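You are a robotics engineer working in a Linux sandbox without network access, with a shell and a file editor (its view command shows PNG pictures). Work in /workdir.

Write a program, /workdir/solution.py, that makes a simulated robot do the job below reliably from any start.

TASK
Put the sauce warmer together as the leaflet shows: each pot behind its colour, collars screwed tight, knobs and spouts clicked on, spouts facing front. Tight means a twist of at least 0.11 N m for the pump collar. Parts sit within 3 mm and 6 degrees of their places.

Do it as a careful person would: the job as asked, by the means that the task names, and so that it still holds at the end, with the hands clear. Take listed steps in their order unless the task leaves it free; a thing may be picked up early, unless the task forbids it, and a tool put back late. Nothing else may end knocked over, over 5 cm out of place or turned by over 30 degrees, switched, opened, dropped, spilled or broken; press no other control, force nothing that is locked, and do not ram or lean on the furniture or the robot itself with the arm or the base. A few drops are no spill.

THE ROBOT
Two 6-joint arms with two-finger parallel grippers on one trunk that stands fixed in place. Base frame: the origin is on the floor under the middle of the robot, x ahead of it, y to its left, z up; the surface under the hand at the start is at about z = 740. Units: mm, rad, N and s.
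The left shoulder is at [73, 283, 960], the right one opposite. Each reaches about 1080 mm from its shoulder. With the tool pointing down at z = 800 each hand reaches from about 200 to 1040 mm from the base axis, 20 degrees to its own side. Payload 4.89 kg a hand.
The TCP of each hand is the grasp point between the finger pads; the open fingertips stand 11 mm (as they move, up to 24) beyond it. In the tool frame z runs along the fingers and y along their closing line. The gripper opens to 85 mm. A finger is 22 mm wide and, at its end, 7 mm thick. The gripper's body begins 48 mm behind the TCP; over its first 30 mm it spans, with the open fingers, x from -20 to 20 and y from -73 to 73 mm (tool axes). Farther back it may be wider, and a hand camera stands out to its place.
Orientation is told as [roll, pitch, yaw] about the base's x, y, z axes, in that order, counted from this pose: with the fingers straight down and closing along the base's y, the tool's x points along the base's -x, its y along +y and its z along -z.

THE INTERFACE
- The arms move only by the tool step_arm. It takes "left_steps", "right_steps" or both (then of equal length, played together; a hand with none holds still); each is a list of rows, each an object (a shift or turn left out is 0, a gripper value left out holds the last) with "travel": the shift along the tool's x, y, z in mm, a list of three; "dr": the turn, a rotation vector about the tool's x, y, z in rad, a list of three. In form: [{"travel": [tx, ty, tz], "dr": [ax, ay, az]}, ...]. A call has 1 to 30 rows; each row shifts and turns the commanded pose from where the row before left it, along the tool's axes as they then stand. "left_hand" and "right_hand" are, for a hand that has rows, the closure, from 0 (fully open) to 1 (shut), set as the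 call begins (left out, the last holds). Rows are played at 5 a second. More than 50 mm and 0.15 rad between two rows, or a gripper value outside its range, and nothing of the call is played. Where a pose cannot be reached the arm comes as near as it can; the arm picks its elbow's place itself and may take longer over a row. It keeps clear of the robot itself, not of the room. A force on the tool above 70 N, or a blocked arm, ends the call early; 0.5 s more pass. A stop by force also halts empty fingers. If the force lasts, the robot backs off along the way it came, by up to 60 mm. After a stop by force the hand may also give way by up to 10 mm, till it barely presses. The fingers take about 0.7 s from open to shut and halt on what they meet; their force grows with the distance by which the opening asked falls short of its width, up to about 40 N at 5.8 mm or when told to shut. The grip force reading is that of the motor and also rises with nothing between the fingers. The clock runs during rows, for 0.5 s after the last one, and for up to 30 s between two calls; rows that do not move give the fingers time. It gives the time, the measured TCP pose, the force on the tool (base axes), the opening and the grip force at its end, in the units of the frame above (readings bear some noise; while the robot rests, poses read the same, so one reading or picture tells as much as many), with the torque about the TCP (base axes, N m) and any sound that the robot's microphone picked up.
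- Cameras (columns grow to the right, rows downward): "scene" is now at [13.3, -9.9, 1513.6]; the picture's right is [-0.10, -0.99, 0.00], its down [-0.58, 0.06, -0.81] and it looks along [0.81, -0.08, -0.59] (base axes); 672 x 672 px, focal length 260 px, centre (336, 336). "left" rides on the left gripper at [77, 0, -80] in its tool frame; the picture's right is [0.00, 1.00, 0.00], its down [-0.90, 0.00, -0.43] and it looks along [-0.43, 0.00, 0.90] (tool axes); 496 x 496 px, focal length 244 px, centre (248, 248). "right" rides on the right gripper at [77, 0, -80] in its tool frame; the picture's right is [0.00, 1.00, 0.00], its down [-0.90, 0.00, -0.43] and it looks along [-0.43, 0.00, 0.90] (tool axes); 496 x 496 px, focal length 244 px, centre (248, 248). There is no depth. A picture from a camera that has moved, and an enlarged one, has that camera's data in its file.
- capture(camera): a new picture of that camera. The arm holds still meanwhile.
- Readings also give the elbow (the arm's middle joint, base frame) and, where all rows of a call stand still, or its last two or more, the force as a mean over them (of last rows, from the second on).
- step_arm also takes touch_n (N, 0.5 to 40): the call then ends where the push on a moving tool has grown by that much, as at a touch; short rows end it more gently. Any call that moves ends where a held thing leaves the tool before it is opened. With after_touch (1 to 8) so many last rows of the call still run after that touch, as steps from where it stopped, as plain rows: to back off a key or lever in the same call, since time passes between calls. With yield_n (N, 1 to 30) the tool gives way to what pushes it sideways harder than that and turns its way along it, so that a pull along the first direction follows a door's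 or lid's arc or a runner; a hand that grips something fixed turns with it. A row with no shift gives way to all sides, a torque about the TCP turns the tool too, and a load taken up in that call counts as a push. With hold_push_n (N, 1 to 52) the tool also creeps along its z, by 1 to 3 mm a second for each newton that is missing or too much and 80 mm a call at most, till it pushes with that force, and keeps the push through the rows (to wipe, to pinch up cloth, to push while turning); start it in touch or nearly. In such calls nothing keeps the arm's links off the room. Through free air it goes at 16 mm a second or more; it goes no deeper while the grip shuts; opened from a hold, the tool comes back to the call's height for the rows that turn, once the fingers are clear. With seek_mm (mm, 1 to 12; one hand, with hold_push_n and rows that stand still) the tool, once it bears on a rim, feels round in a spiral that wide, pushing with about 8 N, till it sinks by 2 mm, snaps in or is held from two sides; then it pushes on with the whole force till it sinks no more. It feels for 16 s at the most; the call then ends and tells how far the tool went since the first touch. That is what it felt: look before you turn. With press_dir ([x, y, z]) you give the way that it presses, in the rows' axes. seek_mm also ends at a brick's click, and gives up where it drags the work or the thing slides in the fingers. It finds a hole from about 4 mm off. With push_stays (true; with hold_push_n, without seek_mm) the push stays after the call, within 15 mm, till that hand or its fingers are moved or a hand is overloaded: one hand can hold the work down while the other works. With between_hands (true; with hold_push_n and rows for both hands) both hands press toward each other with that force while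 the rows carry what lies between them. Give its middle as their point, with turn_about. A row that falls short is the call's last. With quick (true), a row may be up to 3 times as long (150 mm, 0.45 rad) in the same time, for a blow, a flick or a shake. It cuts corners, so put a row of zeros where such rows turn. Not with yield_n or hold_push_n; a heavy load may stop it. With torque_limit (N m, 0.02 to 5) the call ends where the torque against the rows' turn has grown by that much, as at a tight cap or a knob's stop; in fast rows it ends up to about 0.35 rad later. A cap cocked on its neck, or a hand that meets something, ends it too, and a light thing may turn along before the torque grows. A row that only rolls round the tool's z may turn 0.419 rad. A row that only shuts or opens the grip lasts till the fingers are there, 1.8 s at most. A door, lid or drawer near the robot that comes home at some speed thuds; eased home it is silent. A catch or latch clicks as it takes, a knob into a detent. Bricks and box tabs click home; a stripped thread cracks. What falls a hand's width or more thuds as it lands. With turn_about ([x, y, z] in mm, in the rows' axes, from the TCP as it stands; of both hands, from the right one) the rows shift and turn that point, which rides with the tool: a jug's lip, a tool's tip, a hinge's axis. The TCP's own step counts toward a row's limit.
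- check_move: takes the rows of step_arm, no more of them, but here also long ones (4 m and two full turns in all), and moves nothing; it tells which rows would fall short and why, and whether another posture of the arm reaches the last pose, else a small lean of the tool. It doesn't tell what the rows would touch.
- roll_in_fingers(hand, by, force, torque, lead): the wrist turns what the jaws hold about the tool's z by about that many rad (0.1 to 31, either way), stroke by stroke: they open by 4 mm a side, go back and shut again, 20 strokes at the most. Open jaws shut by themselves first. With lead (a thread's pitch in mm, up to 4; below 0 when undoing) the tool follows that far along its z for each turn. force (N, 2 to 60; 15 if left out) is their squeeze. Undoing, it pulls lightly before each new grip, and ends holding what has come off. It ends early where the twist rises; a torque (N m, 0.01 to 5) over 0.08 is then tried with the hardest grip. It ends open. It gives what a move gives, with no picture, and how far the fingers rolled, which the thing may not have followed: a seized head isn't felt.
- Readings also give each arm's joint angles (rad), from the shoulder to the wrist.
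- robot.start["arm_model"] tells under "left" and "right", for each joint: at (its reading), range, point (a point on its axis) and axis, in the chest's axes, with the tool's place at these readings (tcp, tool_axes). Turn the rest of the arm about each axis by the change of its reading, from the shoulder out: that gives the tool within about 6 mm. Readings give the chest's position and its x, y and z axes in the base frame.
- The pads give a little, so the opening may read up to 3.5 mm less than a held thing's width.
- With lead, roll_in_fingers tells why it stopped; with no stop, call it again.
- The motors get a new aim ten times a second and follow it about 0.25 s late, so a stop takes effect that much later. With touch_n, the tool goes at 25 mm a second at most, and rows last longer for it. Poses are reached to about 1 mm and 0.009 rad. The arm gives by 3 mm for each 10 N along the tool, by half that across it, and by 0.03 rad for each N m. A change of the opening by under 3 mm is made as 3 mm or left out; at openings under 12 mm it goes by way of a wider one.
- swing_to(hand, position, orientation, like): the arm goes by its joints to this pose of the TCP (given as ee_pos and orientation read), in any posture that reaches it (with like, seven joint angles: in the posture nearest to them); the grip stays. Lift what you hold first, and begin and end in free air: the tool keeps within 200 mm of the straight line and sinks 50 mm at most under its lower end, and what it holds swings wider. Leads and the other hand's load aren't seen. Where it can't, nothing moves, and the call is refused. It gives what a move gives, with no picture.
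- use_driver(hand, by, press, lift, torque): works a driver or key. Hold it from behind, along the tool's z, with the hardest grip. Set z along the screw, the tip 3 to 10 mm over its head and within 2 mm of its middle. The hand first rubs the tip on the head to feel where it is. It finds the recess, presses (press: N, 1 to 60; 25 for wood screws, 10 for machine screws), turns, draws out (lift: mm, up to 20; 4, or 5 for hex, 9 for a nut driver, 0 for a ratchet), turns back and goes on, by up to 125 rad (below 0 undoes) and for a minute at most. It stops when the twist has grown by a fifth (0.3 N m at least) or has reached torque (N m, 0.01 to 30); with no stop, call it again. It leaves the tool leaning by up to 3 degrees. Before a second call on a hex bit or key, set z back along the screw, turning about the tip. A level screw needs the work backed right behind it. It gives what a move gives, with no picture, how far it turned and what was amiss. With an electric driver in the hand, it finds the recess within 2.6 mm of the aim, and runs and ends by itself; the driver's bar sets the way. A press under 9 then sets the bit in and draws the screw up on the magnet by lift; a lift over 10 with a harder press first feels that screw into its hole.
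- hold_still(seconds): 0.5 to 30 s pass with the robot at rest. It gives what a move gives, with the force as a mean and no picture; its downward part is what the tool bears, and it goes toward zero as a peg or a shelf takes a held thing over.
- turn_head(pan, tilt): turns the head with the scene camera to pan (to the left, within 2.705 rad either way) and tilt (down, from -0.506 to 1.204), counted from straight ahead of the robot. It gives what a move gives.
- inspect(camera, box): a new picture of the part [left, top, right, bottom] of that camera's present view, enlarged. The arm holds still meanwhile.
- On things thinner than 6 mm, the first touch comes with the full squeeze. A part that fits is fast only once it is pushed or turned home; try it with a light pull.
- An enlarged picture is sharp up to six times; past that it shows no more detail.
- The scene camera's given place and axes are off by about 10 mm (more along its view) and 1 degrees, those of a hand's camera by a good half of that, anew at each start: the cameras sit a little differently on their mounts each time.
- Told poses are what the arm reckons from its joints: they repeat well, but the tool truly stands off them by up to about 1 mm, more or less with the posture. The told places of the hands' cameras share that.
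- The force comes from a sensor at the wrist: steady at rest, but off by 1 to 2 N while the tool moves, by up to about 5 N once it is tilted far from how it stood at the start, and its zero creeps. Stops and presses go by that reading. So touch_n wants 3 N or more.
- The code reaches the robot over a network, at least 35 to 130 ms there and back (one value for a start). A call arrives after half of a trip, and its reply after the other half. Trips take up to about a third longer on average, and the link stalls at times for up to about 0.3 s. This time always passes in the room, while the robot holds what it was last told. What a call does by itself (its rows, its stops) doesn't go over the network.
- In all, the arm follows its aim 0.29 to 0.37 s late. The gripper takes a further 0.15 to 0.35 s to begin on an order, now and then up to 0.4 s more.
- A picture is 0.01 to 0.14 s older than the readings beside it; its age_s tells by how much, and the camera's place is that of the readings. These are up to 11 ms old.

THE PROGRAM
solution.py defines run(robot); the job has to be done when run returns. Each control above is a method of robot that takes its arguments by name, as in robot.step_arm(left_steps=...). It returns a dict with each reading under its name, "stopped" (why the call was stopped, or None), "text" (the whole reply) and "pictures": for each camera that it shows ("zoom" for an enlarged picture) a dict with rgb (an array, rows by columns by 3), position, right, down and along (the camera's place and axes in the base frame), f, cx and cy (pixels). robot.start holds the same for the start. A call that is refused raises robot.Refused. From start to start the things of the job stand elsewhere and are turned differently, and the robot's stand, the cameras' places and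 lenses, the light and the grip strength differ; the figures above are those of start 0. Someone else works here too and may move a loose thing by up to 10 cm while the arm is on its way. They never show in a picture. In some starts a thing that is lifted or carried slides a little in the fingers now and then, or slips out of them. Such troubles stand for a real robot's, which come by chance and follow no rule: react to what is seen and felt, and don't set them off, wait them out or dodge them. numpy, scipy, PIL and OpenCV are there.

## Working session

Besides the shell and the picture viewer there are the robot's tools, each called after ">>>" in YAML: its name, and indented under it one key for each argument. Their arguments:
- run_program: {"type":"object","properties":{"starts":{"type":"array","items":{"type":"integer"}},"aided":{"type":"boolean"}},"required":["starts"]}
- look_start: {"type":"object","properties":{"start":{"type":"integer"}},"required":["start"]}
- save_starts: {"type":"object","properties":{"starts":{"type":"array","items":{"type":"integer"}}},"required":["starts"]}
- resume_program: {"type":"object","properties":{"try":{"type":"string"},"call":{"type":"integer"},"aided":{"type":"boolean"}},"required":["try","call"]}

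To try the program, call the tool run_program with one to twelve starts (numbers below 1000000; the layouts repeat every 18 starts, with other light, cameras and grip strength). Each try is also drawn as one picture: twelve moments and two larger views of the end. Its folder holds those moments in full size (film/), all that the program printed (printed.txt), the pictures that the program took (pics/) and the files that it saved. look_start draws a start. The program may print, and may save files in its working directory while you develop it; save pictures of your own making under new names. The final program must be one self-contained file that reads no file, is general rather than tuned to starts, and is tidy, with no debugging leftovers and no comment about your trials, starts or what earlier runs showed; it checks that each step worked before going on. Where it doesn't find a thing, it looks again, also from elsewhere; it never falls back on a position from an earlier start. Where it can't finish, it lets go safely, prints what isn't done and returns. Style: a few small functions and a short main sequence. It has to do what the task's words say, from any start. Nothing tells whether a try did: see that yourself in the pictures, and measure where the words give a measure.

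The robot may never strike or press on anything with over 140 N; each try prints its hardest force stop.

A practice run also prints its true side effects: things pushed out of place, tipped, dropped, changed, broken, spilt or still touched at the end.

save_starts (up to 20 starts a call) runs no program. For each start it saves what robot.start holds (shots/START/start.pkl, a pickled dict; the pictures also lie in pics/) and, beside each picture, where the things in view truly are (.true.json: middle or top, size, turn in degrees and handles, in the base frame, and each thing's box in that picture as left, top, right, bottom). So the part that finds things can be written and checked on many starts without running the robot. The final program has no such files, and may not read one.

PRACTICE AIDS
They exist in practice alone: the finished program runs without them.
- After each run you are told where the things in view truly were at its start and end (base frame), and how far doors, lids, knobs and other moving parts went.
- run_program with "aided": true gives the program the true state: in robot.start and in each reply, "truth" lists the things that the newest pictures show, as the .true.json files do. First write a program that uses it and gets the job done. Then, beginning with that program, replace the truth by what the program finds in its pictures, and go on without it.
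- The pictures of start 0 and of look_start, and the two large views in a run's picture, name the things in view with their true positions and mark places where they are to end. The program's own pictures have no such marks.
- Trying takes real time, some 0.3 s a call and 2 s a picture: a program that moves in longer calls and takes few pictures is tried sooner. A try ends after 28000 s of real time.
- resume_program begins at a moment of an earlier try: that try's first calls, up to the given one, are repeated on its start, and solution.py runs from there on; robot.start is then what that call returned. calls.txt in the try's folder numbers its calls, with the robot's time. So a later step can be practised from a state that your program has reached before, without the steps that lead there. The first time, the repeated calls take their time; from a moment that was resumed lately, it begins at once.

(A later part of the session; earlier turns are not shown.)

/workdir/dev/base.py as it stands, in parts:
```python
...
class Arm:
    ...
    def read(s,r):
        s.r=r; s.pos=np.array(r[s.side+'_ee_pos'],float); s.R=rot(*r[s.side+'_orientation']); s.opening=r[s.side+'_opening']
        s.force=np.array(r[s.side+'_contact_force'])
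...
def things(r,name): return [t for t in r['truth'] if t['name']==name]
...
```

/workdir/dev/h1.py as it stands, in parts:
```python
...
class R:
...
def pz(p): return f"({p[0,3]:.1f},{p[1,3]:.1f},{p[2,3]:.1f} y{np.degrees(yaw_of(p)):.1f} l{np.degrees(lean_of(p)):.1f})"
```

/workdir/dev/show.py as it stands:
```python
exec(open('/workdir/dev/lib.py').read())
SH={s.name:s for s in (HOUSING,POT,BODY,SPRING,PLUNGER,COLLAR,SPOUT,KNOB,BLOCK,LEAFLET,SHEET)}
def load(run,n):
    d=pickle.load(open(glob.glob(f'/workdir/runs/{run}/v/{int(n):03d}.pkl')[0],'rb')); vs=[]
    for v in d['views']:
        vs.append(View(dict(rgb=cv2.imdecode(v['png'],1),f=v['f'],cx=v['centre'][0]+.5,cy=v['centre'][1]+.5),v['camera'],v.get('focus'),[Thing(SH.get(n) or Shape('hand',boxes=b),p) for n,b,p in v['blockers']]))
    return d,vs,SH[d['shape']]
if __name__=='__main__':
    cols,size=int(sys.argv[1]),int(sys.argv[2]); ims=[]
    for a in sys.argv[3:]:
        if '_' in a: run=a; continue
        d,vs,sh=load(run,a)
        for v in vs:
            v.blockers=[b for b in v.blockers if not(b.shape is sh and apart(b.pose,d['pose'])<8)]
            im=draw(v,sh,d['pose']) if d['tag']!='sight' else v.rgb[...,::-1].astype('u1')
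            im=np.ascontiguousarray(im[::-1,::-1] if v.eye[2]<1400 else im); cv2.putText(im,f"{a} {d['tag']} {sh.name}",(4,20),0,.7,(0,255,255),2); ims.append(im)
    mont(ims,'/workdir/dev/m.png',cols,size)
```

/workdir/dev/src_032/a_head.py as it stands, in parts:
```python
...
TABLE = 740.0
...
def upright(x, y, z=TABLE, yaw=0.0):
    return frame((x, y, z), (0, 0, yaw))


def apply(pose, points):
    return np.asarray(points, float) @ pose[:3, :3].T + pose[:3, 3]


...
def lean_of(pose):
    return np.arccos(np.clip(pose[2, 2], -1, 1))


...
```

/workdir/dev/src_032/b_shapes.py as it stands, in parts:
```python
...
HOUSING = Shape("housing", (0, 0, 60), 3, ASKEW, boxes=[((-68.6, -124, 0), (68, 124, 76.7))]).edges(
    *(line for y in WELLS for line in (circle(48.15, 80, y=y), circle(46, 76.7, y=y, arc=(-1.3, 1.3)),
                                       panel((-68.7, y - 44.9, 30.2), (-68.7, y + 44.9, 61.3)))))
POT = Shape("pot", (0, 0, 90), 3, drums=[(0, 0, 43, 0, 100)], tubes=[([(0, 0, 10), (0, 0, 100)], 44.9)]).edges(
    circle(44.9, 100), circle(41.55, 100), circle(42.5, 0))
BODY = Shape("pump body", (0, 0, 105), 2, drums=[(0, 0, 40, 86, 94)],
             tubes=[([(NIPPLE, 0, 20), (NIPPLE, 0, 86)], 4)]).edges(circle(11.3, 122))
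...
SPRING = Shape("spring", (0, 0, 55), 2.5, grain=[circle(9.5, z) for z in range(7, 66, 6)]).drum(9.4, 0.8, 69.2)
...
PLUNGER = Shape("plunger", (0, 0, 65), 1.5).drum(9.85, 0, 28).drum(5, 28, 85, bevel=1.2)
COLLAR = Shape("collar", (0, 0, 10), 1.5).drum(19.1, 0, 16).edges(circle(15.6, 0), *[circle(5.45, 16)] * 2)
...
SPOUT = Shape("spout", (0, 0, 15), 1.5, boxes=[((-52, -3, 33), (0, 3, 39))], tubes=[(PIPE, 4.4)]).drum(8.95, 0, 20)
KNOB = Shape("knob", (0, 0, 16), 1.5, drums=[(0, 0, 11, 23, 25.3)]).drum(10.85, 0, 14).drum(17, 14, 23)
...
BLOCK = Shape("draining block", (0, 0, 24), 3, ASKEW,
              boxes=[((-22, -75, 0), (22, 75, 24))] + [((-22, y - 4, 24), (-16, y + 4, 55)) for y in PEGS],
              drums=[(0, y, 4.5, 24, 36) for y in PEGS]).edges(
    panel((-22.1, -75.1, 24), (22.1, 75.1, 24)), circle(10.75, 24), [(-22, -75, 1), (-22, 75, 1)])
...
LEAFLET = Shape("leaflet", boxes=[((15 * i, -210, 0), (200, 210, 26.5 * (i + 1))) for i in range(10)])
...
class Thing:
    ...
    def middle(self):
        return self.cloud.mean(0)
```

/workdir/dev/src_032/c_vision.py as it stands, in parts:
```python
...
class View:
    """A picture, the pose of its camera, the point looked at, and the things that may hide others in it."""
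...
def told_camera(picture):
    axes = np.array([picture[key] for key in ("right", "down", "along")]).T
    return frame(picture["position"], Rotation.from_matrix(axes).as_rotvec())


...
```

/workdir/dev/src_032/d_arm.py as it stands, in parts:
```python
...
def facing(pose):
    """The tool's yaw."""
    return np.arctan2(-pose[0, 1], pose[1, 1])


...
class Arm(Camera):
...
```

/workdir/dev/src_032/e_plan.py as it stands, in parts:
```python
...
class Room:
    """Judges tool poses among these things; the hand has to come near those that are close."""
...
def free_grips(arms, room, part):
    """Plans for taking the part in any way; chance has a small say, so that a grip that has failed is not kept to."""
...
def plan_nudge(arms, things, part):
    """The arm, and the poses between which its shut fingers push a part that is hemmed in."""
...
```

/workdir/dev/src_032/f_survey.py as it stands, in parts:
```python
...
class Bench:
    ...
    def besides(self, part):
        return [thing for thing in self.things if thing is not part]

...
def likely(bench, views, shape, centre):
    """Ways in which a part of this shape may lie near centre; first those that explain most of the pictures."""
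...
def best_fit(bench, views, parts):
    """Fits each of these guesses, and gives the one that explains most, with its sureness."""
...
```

```bash
cd /workdir; cat > /tmp/tl.py <<'EOF'
import sys,glob,json
run,a,b=sys.argv[1],float(sys.argv[2]),float(sys.argv[3])
L=[l.split() for l in open(f'/workdir/runs/{run}/calls.txt') if l[0].isdigit()]
T=[(int(l[0]),float(l[1]),l[3]) for l in L]
fs=iter(sorted(glob.glob(f'/workdir/runs/{run}/pics/*_zoom.json'),key=lambda f:int(f.split('/')[-1].split('_')[0])))
s=''
for p,q in zip([(0,0,'')]+T,T):
    if q[2]=='inspect':
        f=next(fs); x=json.load(open(f))['position']; n=f.split('/')[-1].split('_')[0]
        t=f"\nc{q[0]} t{q[1]:.0f} #{n}({x[0]:.0f},{x[1]:.0f},{x[2]:.0f}) " if x[0]>100 else f"h{n} "
    else: t=f"{q[1]-p[1]:.1f} "
    if a<q[1]<b: s+=t
print(run,s)
EOF
python3 /tmp/tl.py 034_start122 90 480; python3 /tmp/tl.py 034_start124 160 760
```

```text
034_start122 1.3 3.7 1.6 1.6 3.9 
c48 t101 #059(743,25,1017) 
c49 t101 #060(743,25,1017) h061 1.6 1.2 6.2 2.2 1.4 1.7 
c57 t116 #069(744,25,973) 2.4 6.2 5.4 
c61 t130 #075(789,209,986) 1.7 
c63 t132 #077(789,210,926) 1.3 3.8 1.5 1.6 1.9 1.4 1.7 5.5 h088 h089 h090 h091 h092 h093 h094 h095 h097 h098 h099 h100 h101 h102 h103 h104 h105 h106 h107 h108 h109 h110 h111 7.5 
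c96 t163 #114(792,355,956) 3.4 
c98 t166 #116(775,242,991) 3.4 
c100 t170 #118(746,134,958) 8.2 4.8 
c103 t183 #122(666,124,886) 1.7 
c105 t185 #124(667,125,826) 1.2 3.6 1.6 1.5 6.5 
c111 t199 #131(774,206,959) 1.7 2.0 1.4 1.8 3.4 
c117 t210 #138(795,355,958) 3.4 
c119 t213 #141(779,244,992) 3.4 
c121 t217 #143(750,135,958) 7.8 3.4 
c124 t228 #147(747,210,986) 1.7 
c126 t230 #149(748,208,926) 1.2 3.8 1.6 1.5 4.0 
c132 t242 #156(733,-69,1000) 
c133 t242 #157(733,-69,1000) h158 1.6 1.1 5.8 2.0 3.0 2.0 
c141 t258 #166(736,-67,1000) 5.1 
c143 t263 #168(775,-376,1041) 
c144 t265 #169(736,-67,1000) 
c145 t265 #171(775,-376,1041) h172 1.7 1.2 6.0 2.1 1.3 1.8 
c153 t279 #180(736,-67,963) 8.0 4.6 
c156 t292 #183(627,424,1024) 4.9 2.6 
c159 t299 #187(602,454,1020) 1.7 
c161 t301 #189(601,454,959) 1.7 1.7 3.9 h193 h194 h195 h196 h197 h198 h199 h200 h201 h202 h203 h204 h205 h206 h207 h208 h209 h211 h212 h213 h214 h215 8.0 
c188 t321 #217(546,438,965) 3.4 
c190 t324 #219(536,323,999) 3.4 
c192 t328 #221(510,216,965) 31.1 5.8 
c195 t365 #225(635,382,1000) 1.9 
c197 t367 #227(635,382,939) 1.4 6.4 2.0 1.6 6.8 2.8 
c204 t388 #235(744,484,938) 1.7 1.8 1.4 1.6 6.8 1.0 
c211 t402 #243(628,541,965) 3.5 
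c213 t406 #245(640,428,997) 3.5 
c215 t409 #247(640,316,966) 31.0 2.6 
c218 t443 #251(686,326,1000) 1.9 
c220 t445 #253(686,326,940) 1.5 6.5 2.3 1.5 4.9 
c226 t462 #259(726,489,938) 1.6 1.9 1.3 1.8 6.8 1.4 
c233 t477 #267(625,541,965) 
034_start124 2.2 
c82 t162 #099(860,488,1008) 1.7 
c84 t163 #102(860,488,946) 1.4 3.3 1.3 1.6 2.5 1.3 1.8 5.0 h112 h113 h114 h115 h116 h117 h119 h120 h121 h122 h123 h124 h125 h126 h127 h128 h129 h130 h131 h132 h133 h134 9.0 
c116 t195 #137(810,594,968) 3.4 
c118 t199 #139(832,480,1002) 3.3 
c120 t202 #141(836,371,967) 27.3 5.2 
c123 t235 #145(887,560,1000) 1.8 
c125 t236 #147(887,561,940) 1.4 6.6 2.3 1.6 1.3 1.4 1.7 4.8 h158 h159 h160 h161 h162 h163 h164 h165 h166 h167 h168 h169 h170 h171 h172 h173 h174 h175 h176 h177 h178 h179 9.0 
c157 t271 #181(947,651,906) 3.4 
c159 t274 #184(925,480,944) 3.6 
c161 t278 #186(971,307,892) 17.3 3.3 4.3 4.0 1.8 3.5 
c168 t312 #195(927,620,943) 3.2 
c170 t316 #197(904,480,968) 3.4 
c172 t319 #199(943,333,924) 17.2 3.6 4.4 3.9 1.8 3.3 
c179 t354 #207(928,619,944) 3.2 
c181 t357 #210(905,482,968) 3.3 
c183 t360 #212(943,334,923) 16.3 3.6 4.3 4.2 1.8 3.1 
c190 t394 #220(928,618,945) 3.2 
c192 t397 #223(904,482,968) 3.4 
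c194 t400 #225(944,333,923) 18.5 3.2 4.4 4.1 1.8 3.5 
c201 t436 #233(927,619,945) 3.2 
c203 t439 #235(904,481,968) 3.4 
c205 t443 #238(943,334,923) 11.6 1.7 5.4 h242 h243 h244 h245 h246 h247 h248 h249 h250 h251 h252 h253 h254 h255 h256 6.8 5.7 4.4 3.9 1.8 3.6 
c230 t492 #264(928,620,944) 3.2 
c232 t495 #266(905,481,968) 3.4 
c234 t498 #269(944,334,923) 16.8 3.5 4.4 4.1 1.8 3.4 
c241 t532 #277(928,619,945) 3.2 
c243 t536 #279(904,481,969) 3.4 
c245 t539 #281(942,334,923) 17.6 3.1 4.4 3.9 1.8 3.6 
c252 t573 #289(925,618,944) 3.2 
c254 t577 #291(905,482,967) 3.4 
c256 t580 #293(943,333,924) 16.7 3.5 4.4 4.1 1.8 3.3 
c263 t614 #301(927,619,943) 3.2 
c265 t617 #303(905,481,968) 3.4 
c267 t621 #305(942,334,924) 11.3 1.8 5.3 h310 h311 h312 h313 h314 h315 h316 h317 h318 h319 h320 h321 h322 h323 h324 6.8 5.8 4.3 4.2 1.7 3.2 
c292 t669 #332(928,619,944) 3.2 
c294 t673 #334(906,482,968) 3.4 
c296 t676 #336(943,333,923) 17.5 3.1 4.4 4.1 1.8 3.6 
c303 t710 #344(928,619,944) 3.2 
c305 t714 #346(904,481,968) 3.3 
c307 t717 #348(943,333,924) 17.1 3.2 4.3 4.0 1.7 3.6 
c314 t751 #356(927,618,945) 3.1 
c316 t754 #358(905,482,967) 3.4 
c318 t758 #360(943,333,924) 
```

```bash
cd /workdir; python3 /tmp/tl.py 034_start122 476 760 | tr '\n' ' ' ; echo; cat > /tmp/mo.py <<'EOF'
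import sys
from PIL import Image, ImageDraw
run=sys.argv[1]; ns=sys.argv[2:]; S=330; C=5; M=Image.new('RGB',(C*S,-(-len(ns)//C)*S))
for i,n in enumerate(ns):
    im=Image.open(f'/workdir/runs/{run}/pics/{n}_zoom.png').resize((S,S)); ImageDraw.Draw(im).text((4,4),n,fill='yellow'); M.paste(im,(i%C*S,i//C*S))
M.save(f'/workdir/dev/m_{run[-3:]}.png')
EOF
python3 /tmp/mo.py 034_start122 183 187 189 217 219 221 225 227 235 243 245 247 251 259 267; python3 /tmp/mo.py 034_start124 137 139 141 145 147 181 184 186 195 197 199 264 266 269 360
```

```text
034_start122 1.4  c233 t477 #267(625,541,965) 3.4  c235 t480 #269(638,429,999) 3.4  c237 t484 #271(637,318,964) 13.7 4.7  c240 t502 #275(812,-384,1020) 2.8 4.8  c243 t510 #278(874,-499,984) 1.8  c245 t512 #280(874,-499,924) 1.4 3.3 1.4 1.6 5.2  c251 t525 #287(744,99,1037)  c252 t525 #288(744,99,1037) 1.5 1.1 6.8 2.1 2.1 1.4 1.8  c260 t542 #296(741,93,965) 3.9  c262 t546 #298(767,-14,1027) 2.4 6.0 5.8  c266 t560 #303(767,74,998) 4.1 2.0 1.0 1.4 1.5 1.8  c273 t572 #310(756,74,1029) 2.1 1.7 5.8 h314 h315 h316 h317 h318 h319 h321 h322 h323 h324 h325 h326 h327 h328 h329 h330 h331 h332 h333 h334 h335 7.4  c299 t594 #337(625,541,964) 3.4  c301 t597 #339(638,428,998) 3.4  c303 t600 #341(637,318,965) 12.9  c305 t614 #343(671,618,965) 3.3  c307 t617 #346(699,507,999) 3.4  c309 t620 #348(710,397,964) 13.5  c311 t634 #350(717,418,964) 3.4  c313 t638 #352(709,304,999) 3.4  c315 t641 #354(686,196,964) 17.7  c317 t659 #357(775,480,965) 3.3  c319 t662 #359(778,365,998) 3.4  c321 t666 #361(766,255,965) 13.9  c323 t680 #363(730,354,965) 3.4  c325 t683 #365(710,241,998) 3.4  c327 t687 #367(677,135,965) 17.5  c329 t704 #370(821,39,1018) 3.2  c331 t708 #372(853,217,1037) 5.8 5.3  c334 t719 #375(858,-268,1034) 5.7 4.8  c337 t730 #378(850,414,1038) 5.4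 4.8  c340 t740 #381(854,-464,1036) 4.7  c342 t745 #384(633,-81,1034) 3.2  c344 t748 #386(645,120,1035) 4.3  c346 t752 #388(621,-275,1036) 4.7  
```

View /workdir/dev/m_122.png

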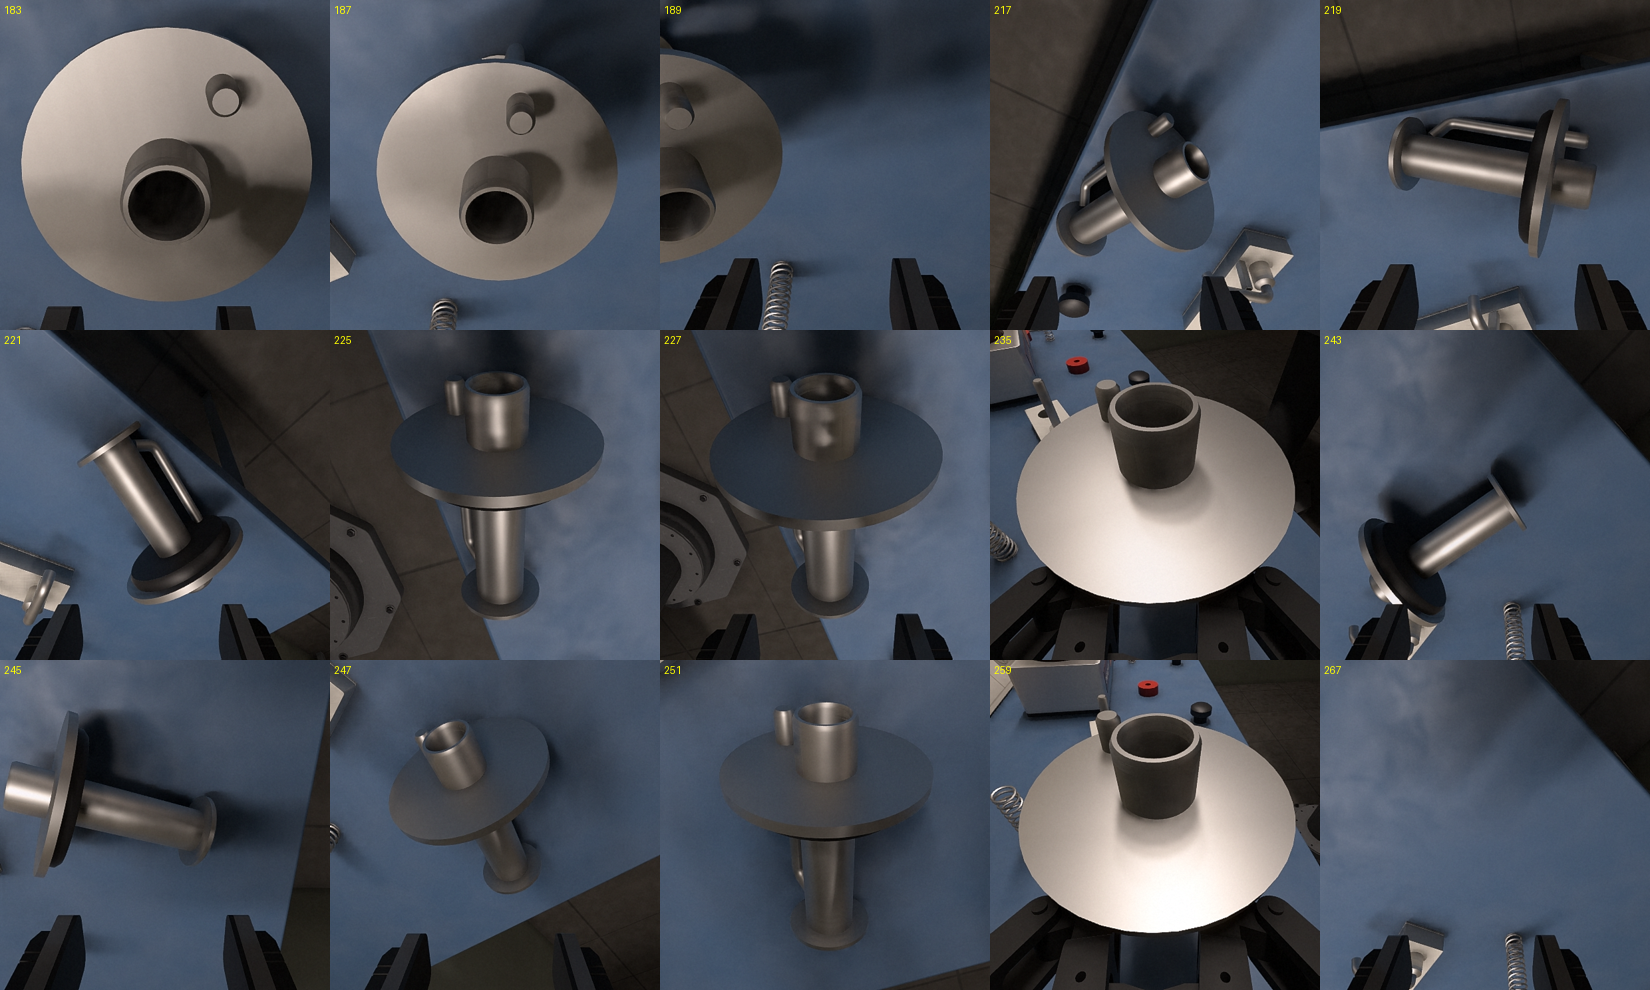

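View /workdir/dev/m_124.png

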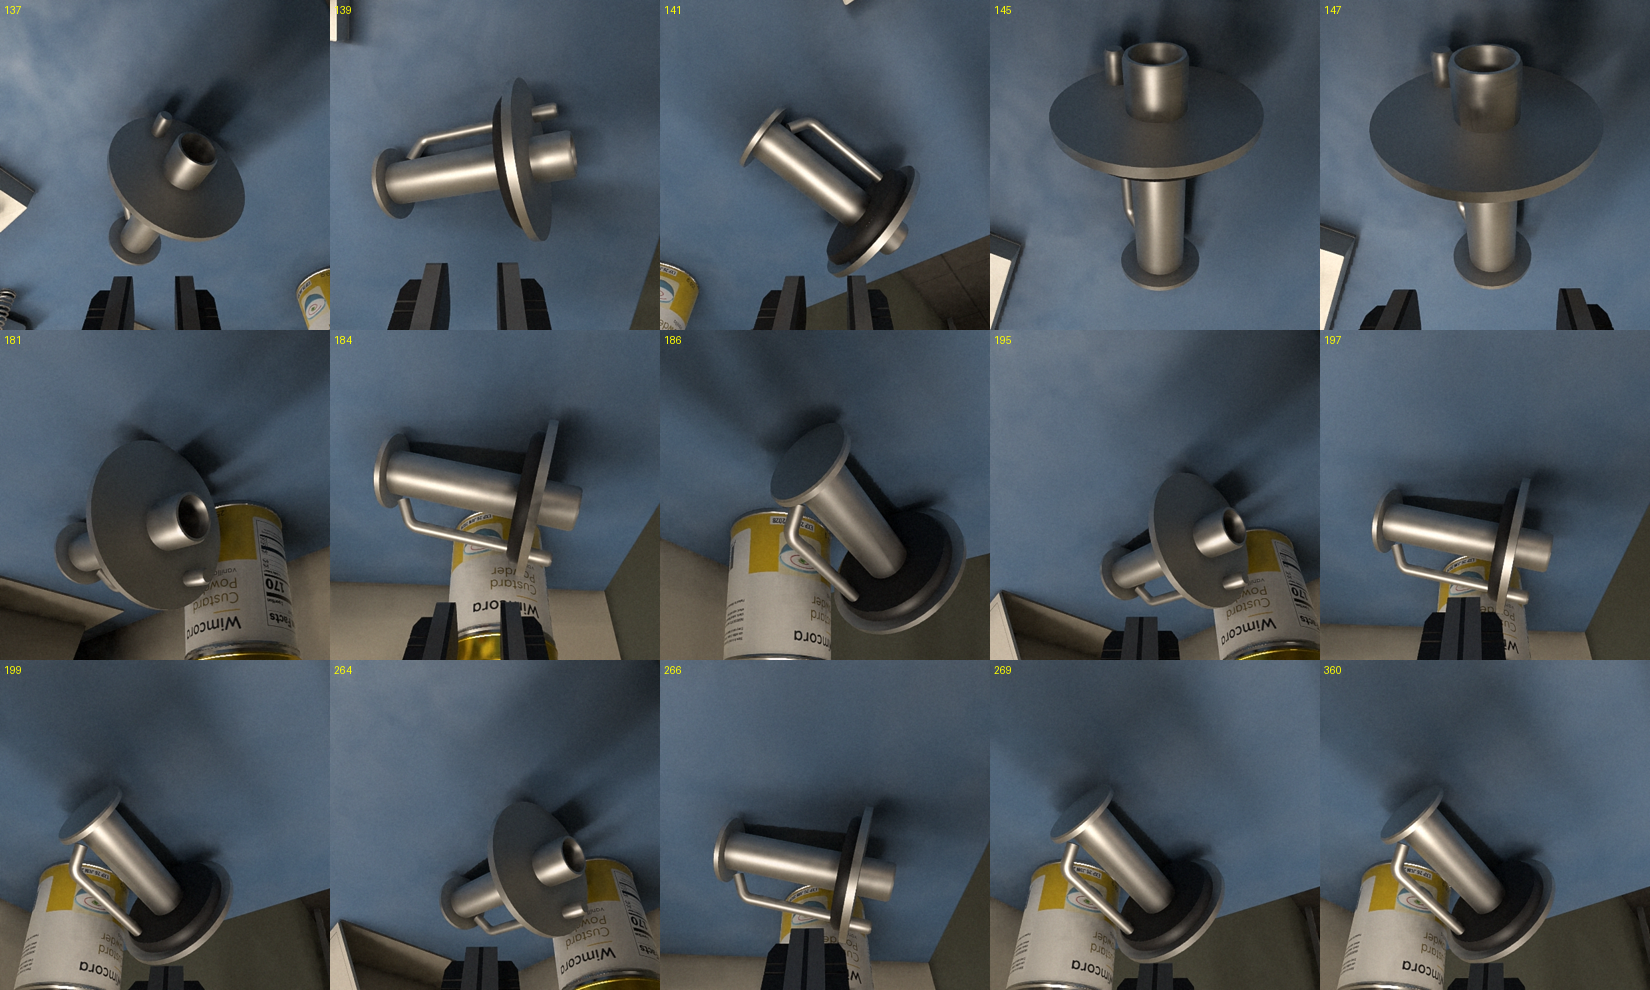

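```bash
cd /workdir; cat dev/h1.py; cat > dev/i6.py <<'EOF'
exec(open('/workdir/dev/h1.py').read())
import json
from PIL import Image
def pic(run,n):
    j=json.load(open(f'/workdir/runs/{run}/pics/{n}_zoom.json')); j['rgb']=np.array(Image.open(f'/workdir/runs/{run}/pics/{n}_zoom.png').convert('RGB')); return j
b=Bench.__new__(Bench); b.arms=[Arm(R(),'left'),Arm(R(),'right')]; b.lost=[]; b.wells=[]
U=lambda s,x,y,z=TABLE,yaw=0: Thing(s,upright(x,y,z,np.radians(yaw)))
b.things=[U(HOUSING,872,90),U(POT,872,150,752),U(POT,872,30,752),U(BODY,917,-270),U(SPRING,895,246),U(SPRING,765,-296),U(BLOCK,817,329,yaw=-5),U(BLOCK,753,-176,yaw=-11),U(PLUNGER,817,329,744),U(PLUNGER,753,-176,744),U(SPOUT,821.5,381,764,-5),U(COLLAR,705,184),U(COLLAR,734,66),U(KNOB,722,292),U(KNOB,688,4),U(LEAFLET,1032,90)]
mid=[t.middle[:2]+(25,0) for t in b.things if t.shape is not LEAFLET]+[np.array(p) for p in ((993,502),(906,-105),(947,334))]
b.places=[upright(*(a+c)/2) for a,c in combinations_with_replacement(mid,2)]
out={}
for ns in (('181','184','186'),('195','197','199')):
    c=np.array([1068,491,TABLE]); views=[View(p,told_camera(p),c+(0,0,40)) for p in (pic('034_start124',n) for n in ns)]
    s,part=best_fit(b,views,likely(b,views,BODY,c)[:16]); print(s,pz(part.pose),part.pose[:3,2],part.middle); out[ns[0]]=part.pose
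pickle.dump((out,[(t.shape.name,t.pose) for t in b.things],b.places),open('/tmp/s124.pkl','wb'))
b.things.append(part)
t0=time.time(); print('grips',len(list(free_grips(b.arms,Room(b.besides(part),()),part))),time.time()-t0)
for i in range(3):
    arm,s,e=plan_nudge(b.arms,b.things,part); print(arm.name,apply(s,(0,0,24)).round(),(e-s)[:3,3].round(),facing(s),np.pi-lean_of(s),time.time()-t0)
EOF
OMP_NUM_THREADS=1 python3 dev/i6.py
```

```text
import sys; sys.argv=sys.argv[:1]+sys.argv[1:]
src=open('/workdir/dev/show.py').read().split("if __name__")[0]; exec(src)
class R:
    def __init__(s,n=0): s.start=pickle.load(open(f'/workdir/shots/{n}/start.pkl','rb'))
def bench_from(views,state=None):
    b=Bench.__new__(Bench); b.arms=[Arm(R(),'left'),Arm(R(),'right')]; b.lost=[]
    b.things=[t for t in views[0].blockers if t.shape.name!='hand']
    for v in views[1:]: v.blockers=b.things+[t for t in v.blockers if t.shape.name=='hand']
    b.housing=[t for t in b.things if t.shape is HOUSING][0]
    b.wells=[Well('l',60,{i:t for i,t in enumerate(b.things) if apart(t.pose,b.housing.pose)<70})]
    if state:
        s=pickle.load(open(state,'rb')); b.places=s['places']
        for a,m in zip(b.arms,s['mounts']): a.mount=m
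    return b
def pz(p): return f"({p[0,3]:.1f},{p[1,3]:.1f},{p[2,3]:.1f} y{np.degrees(yaw_of(p)):.1f} l{np.degrees(lean_of(p)):.1f})"
0.27036133 (1070.6,425.0,763.2 y96.5 l76.2) [-0.   1.   0.2] [1069.8  491.3  784.2]
0.32678095 (1066.4,424.8,761.3 y97.7 l76.7) [-0.   1.   0.2] [1066.6  491.3  781.7]
grips 0 3.8173766136169434
left [1090.  449.  807.] [-45.   0.   0.] -0.0 0.75 4.567616701126099
left [1089.  473.  813.] [-45.   0.   0.] 0.26179938779914946 0.75 4.688849687576294
left [1089.  465.  811.] [-45.   0.   0.] 0.26179938779914946 0.75 4.807882785797119
```

```bash
cd /workdir; ls; wc -l src/*.py; md5sum solution.py; cat src/e_plan.py
```

```text
dev
pics
runs
shots
solution.py
src
start0
   88 src/a_head.py
  152 src/b_shapes.py
  276 src/c_vision.py
  132 src/d_arm.py
  221 src/e_plan.py
  343 src/f_survey.py
  402 src/g_work.py
 1614 total
2ad02c64fed1035f0517ad3c5a3881d4  solution.py


# ---------------------------------------------------------------- planning

class Relief:
    """The heights of the things on the table, each widened by a margin."""
    CORNER, SIZE = np.array([100, -1000]), (2000, 1300)

    def __init__(self, things, margin, above=0.0):
        self.heights = np.full(self.SIZE, TABLE + above, np.float32)
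        solids = [apply(thing.pose, solid) for thing in things for solid in thing.shape.solids]
        for solid in sorted(solids, key=lambda points: points[:, 2].max()):
            hull, top = cv2.convexHull(np.round(solid[:, :2] - self.CORNER).astype(np.int32)), solid[:, 2].max() + above
            cv2.fillConvexPoly(self.heights, hull, top)
            cv2.polylines(self.heights, [hull], True, top, 2 * margin)

    def headroom(self, points):
        x, y = np.round(points[:, :2] - self.CORNER).astype(int).clip(0, np.array(self.SIZE[::-1]) - 1).T
        return points[:, 2] - self.heights[y, x]


class Room:
    """Judges tool poses among these things; the hand has to come near those that are close."""

    def __init__(self, things, close):
        self.tight = Relief(things, 2, 1)
        self.wide = Relief([thing for thing in things if thing not in close], 16)

    def cost(self, arm, pose, hand, rise):
        """What speaks against this pose and the rise from it; infinite if it cannot be taken."""
        tilt = np.pi - lean_of(pose)
        if tilt > 1.25:
            return np.inf
        points, slack = apply(pose, hand.cloud), min(arm.slack(pose), arm.slack(raised(pose, rise)))
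        if slack < 0 or self.tight.headroom(points).min() < 0:
            return np.inf
        crowding = np.sqrt(np.mean(self.wide.headroom(points) < 10))
        sideways = abs(wrap(facing(pose) - arm.heading(pose[:3, 3])))
        return 4 * crowding + max(0, 1 - slack / 30) + 0.12 * sideways + 0.5 * tilt


def clash(step, grasp, way=UP):
    """Whether the hand, coming to this grasp against the way, would run into the part (all in the part's frame)."""
    hand, tool = hand_shape(step.width + 2, step.gape + 4), shifted(grasp, -1.5 * way)
    return (hidden(step.shape, 1e4 * way, apply(tool, hand.cloud)).any()
            or hidden(hand, apply(inv(tool), -1e4 * way), apply(inv(tool), step.shape.cloud)).any())


def route(arm, goal, things):
    """Poses that lead up, over all things and down to the goal."""
    relief = Relief([thing for thing in things if thing is not arm.held], 25)
    cloud = hand_shape(arm.opening, arm.opening).cloud
    if arm.held:
        cloud = np.vstack([cloud, apply(arm.hold, arm.held.shape.cloud)])
    line = [arm.pose] + between(arm.pose, goal, 38)
    ways = []
    for bow in (0, 50, 100, 160):
        way = [shifted(pose, (-bow * np.sin(np.pi * i / (len(line) - 1)), 0, 0)) for i, pose in enumerate(line)]
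        need = np.array([pose[2, 3] + max(18 - relief.headroom(points).min(), CRUISE - points[:, 2].min())
                         for pose in way for points in [apply(pose, cloud)]])
        level = np.minimum(np.maximum.accumulate(need), np.maximum.accumulate(need[::-1])[::-1])
        level = np.maximum(level, np.linspace(max(level[0], arm.pose[2, 3]), max(level[-1], goal[2, 3]), len(way)))
        way = [raised(pose, z - pose[2, 3]) for pose, z in zip(way, level)]
        ways.append((min(-8, *map(arm.slack, way[1:])), way))
    slack, way = max(ways, key=first)
    if slack < -25:
        raise Trouble("there is no clear way for the arm")
    return [way[0], *way, way[-1], goal]


@dataclass
class Step:
    """How one kind of part is held and where it goes."""
    shape: Shape
    width: float         # between the pads
    gape: float          # opening before and after
    low: float           # lowest point of the fingers above the part's foot
    into: Shape          # the part that takes it
    mouth: tuple         # where they first meet, on that part
    depth: float         # how far the hand then brings it down
    push: float          # N
    sinks: float = 0.0   # how much further it drops when let go
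    aside: float = 0.0   # of the grip from the part's axis

    def grasp(self, yaw, tilt, side=1):
        """The tool pose in the part's frame."""
        tips = (10 * np.tan(tilt) * bool(self.aside), side * self.aside, self.low + 11 * np.sin(tilt))
        return upright(0, 0, 0, yaw) @ tool_pose(tips, 0, tilt, self.width)


STEPS = {step.shape: step for step in (
    Step(POT, 4, 28, 75, HOUSING, (0, 0, 80), 68, 10, aside=43),
    Step(BODY, 28, 42, 101.5, POT, (0, 0, 100), 94, 14),
    Step(SPRING, 19, 40, 52, BODY, (0, 0, 122), 49, 0, sinks=69),
    Step(PLUNGER, 10, 34, 58, BODY, (0, 0, 122), 48, 5),
    Step(COLLAR, 38, 54, 3, PLUNGER, (0, 0, 85), 43, 6),
    Step(SPOUT, 9, 28, 24.5, BODY, (NIPPLE, 0, 114), 15, 32),
    Step(KNOB, 34, 52, 6, PLUNGER, (0, 0, 85), 12, 25))}
TILTS = (0, 0.12, 0.25, 0.38, 0.5, 0.62, 0.75)


@dataclass
class Plan:
    cost: float
    arm: Arm
    part: Thing
    step: Step
    grasp: np.ndarray    # the tool in the part's frame
    way: np.ndarray      # from where the hand comes
    spin: float = None   # by how much the part arrives turned from its goal; None if it is only to be set down


def plan_transfer(arms, things, part, goal, close):
    """The best way to bring a part that stands more or less upright to the goal."""
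    step, others = STEPS[part.shape], [thing for thing in things if thing is not part]
    there, here = Room(others, close), Room(others, ())
    rise = max(step.depth + HOVER, CRUISE - goal[2, 3])
    opened, opening = hand_shape(step.gape, step.gape), hand_shape(step.width, step.gape)
    yaws = np.array((0, np.pi) if part.shape is SPOUT else ANY)
    spins = wrap(yaws - yaws[:, None])
    turning = {BODY: 2 + abs(spins), SPOUT: np.inf}.get(part.shape, 0.03 * abs(spins))
    plans = []
    for arm, tilt, side in product(arms, TILTS, (1, -1)[:1 + bool(step.aside)]):
        grasps = [step.grasp(yaw, tilt, side) for yaw in yaws]
        picks = [np.inf if lean_of(part.pose) > 0.6 or (part.shape is BODY and clash(step, grasp))
                 else here.cost(arm, part.pose @ grasp, opened, CRUISE - part.place[2]) for grasp in grasps]
        puts = [there.cost(arm, goal @ grasp, opening, rise) for grasp in grasps]
        costs = np.add.outer(picks, puts) + np.where(abs(spins) < 0.01, 0, turning)
        pick, put = np.unravel_index(costs.argmin(), costs.shape)
        plans.append(Plan(costs[pick, put], arm, part, step, grasps[pick], part.pose[:3, 2], spins[pick, put]))
    return min(plans, key=lambda plan: plan.cost)


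def lengthwise_grips(part):
    """The usual grips of a part, each with its flaw and the way from which the hand comes."""
    step = STEPS[part.shape]
    for yaw, tilt, side in product((0, np.pi) if part.shape is SPOUT else ANY, TILTS, (1, -1)[:1 + bool(step.aside)]):
        if part.shape is POT or lean_of(part.pose) < 0.6:
            yield 0, step, step.grasp(yaw, tilt, side), part.pose[:3, 2]


def crosswise_grips(part):
    """The same for grips across the round pieces of a part, however it lies."""
    for (line, radius), play in product((tube for tube in part.shape.tubes if 4 < tube[1] < 20), (20, 8)):
        step = replace(STEPS[part.shape], width=2 * radius, gape=2 * radius + play)
        points, tangents = resample(line, 4.9)
        for point, along in zip(apply(part.pose, points), tangents @ part.pose[:3, :3].T):
            yaws = np.arctan2(along[1], along[0]) + np.array(ANY[::3 if abs(along[2]) > 0.98 else 12])
            for yaw, tilt, bite, side in product(yaws, np.arange(-1.2, 1.3, 0.15), (8, 5, 3), (1, -1)):
                pose = tool_pose(point, yaw, tilt, step.width) @ frame((side * (11 - bite), 0, bite))
                yield 4 / bite + 12 / play + np.linalg.norm(point - part.middle) / 60, step, inv(part.pose) @ pose, UP


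def free_grips(arms, room, part):
    """Plans for taking the part in any way; chance has a small say, so that a grip that has failed is not kept to."""
    for flaw, step, grasp, way in (*lengthwise_grips(part), *crosswise_grips(part)):
        hand = hand_shape(step.gape, step.gape)
        for arm in arms:
            cost = room.cost(arm, part.pose @ grasp, hand, CRUISE - TABLE)
            if np.isfinite(cost) and (part.shape is POT or not clash(step, grasp, way @ part.pose[:3, :3])):
                yield Plan(cost + flaw + np.random.uniform(0, 0.2), arm, part, step, grasp, way)


def plan_rest(plan, room, rests):
    """The best of these (drawback, pose) pairs for setting the part down with the plan's grasp, with its cost."""
    hand = hand_shape(plan.step.width, plan.step.gape)
    return min([(np.inf, None)] + [(drawback + room.cost(plan.arm, pose @ plan.grasp, hand, CRUISE - TABLE), pose)
                                   for drawback, pose in rests], key=first)


def plan_rescue(arms, room, part, rests):
    """The best grip for bringing a part to one of these rests, or None."""
    least, best = np.inf, None
    for plan in sorted(free_grips(arms, room, part), key=lambda plan: plan.cost):
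        better = [rest for rest in rests if plan.cost + rest[0] < least]
        least, best = min((least, best), (plan.cost + plan_rest(plan, room, better)[0], plan), key=first)
    return best


def pushes(room, part):
    """Ways to push a part toward free room, each with its flaw and the point at which the fingertips begin."""
    for yaw, (line, radius) in product(ANY, part.shape.tubes):
        way = np.array([np.cos(yaw), np.sin(yaw), 0])
        swept = [part.cloud + far * way for far in (10, 20, 30)]
        flaw = 8 * np.mean(room.tight.headroom(np.vstack(swept)) < -5) + np.mean(room.wide.headroom(swept[-1]) < -5)
        flaw += max(0, (part.middle[0] - 850) / 100) * way[0]    # a far part should come nearer
        points, tangents = resample(line, 8)
        for point, along in zip(apply(part.pose, points), tangents @ part.pose[:3, :3].T):
            yield flaw + abs(along @ way) + np.random.uniform(0, 0.3), point - (radius + 15) * way - 2 * UP, 45 * way


def plan_nudge(arms, things, part):
    """The arm, and the poses between which its shut fingers push a part that is hemmed in."""
    before, after, hand = Room(things, ()), Room(set(things) - {part}, ()), hand_shape(0, 1)
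    for _, tips, way in sorted(pushes(after, part), key=first):
        poses = [tool_pose(tips + 11 * np.sin(tilt) * UP, yaw, tilt, 0) for yaw, tilt in product(ANY, TILTS[::2])]
        nudges = [(before.cost(arm, pose, hand, 100) + after.cost(arm, shifted(pose, way), hand, 100), arm, pose)
                  for arm, pose in product(arms, poses)]
        cost, arm, pose = min(nudges, key=first)
        if np.isfinite(cost):
            return arm, pose, shifted(pose, way)
    raise Trouble(f"no hand can get at the {part.shape.name}")


def plan_stroke(arms, things, close, part, low, by):
    """The arm, its grasp and the angle for turning a seated part as far toward by as one stroke can."""
    step = replace(STEPS[part.shape], low=low)
    room = Room([thing for thing in things if thing is not part], close)
    hand, pace = hand_shape(step.gape, step.gape), 0.2 * np.sign(by)
    strokes = []
    for arm, tilt in product(arms, TILTS[:5]):
        grasps = [step.grasp(arm.heading(part.place) + pace * i - yaw_of(part.pose), tilt) for i in range(-13, 14)]
        costs = np.array([room.cost(arm, part.pose @ grasp, hand, 75) for grasp in grasps] + [np.inf])
        for i, grasp in enumerate(grasps):
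            angle = min(abs(by), 0.2 * (np.isinf(costs[i:]).argmax() - 1))
            if angle > 0 and not (part.shape is BODY and clash(step, grasp)):
                cost = costs[i:i + int(angle / 0.2) + 1].mean() + 3 * tilt - 1.5 * np.log(angle)
                strokes.append((cost, arm, grasp, angle * np.sign(by)))
    if not strokes:
        raise Trouble(f"there is no room to turn the {part.shape.name}")
    return min(strokes, key=first)[1:]
```

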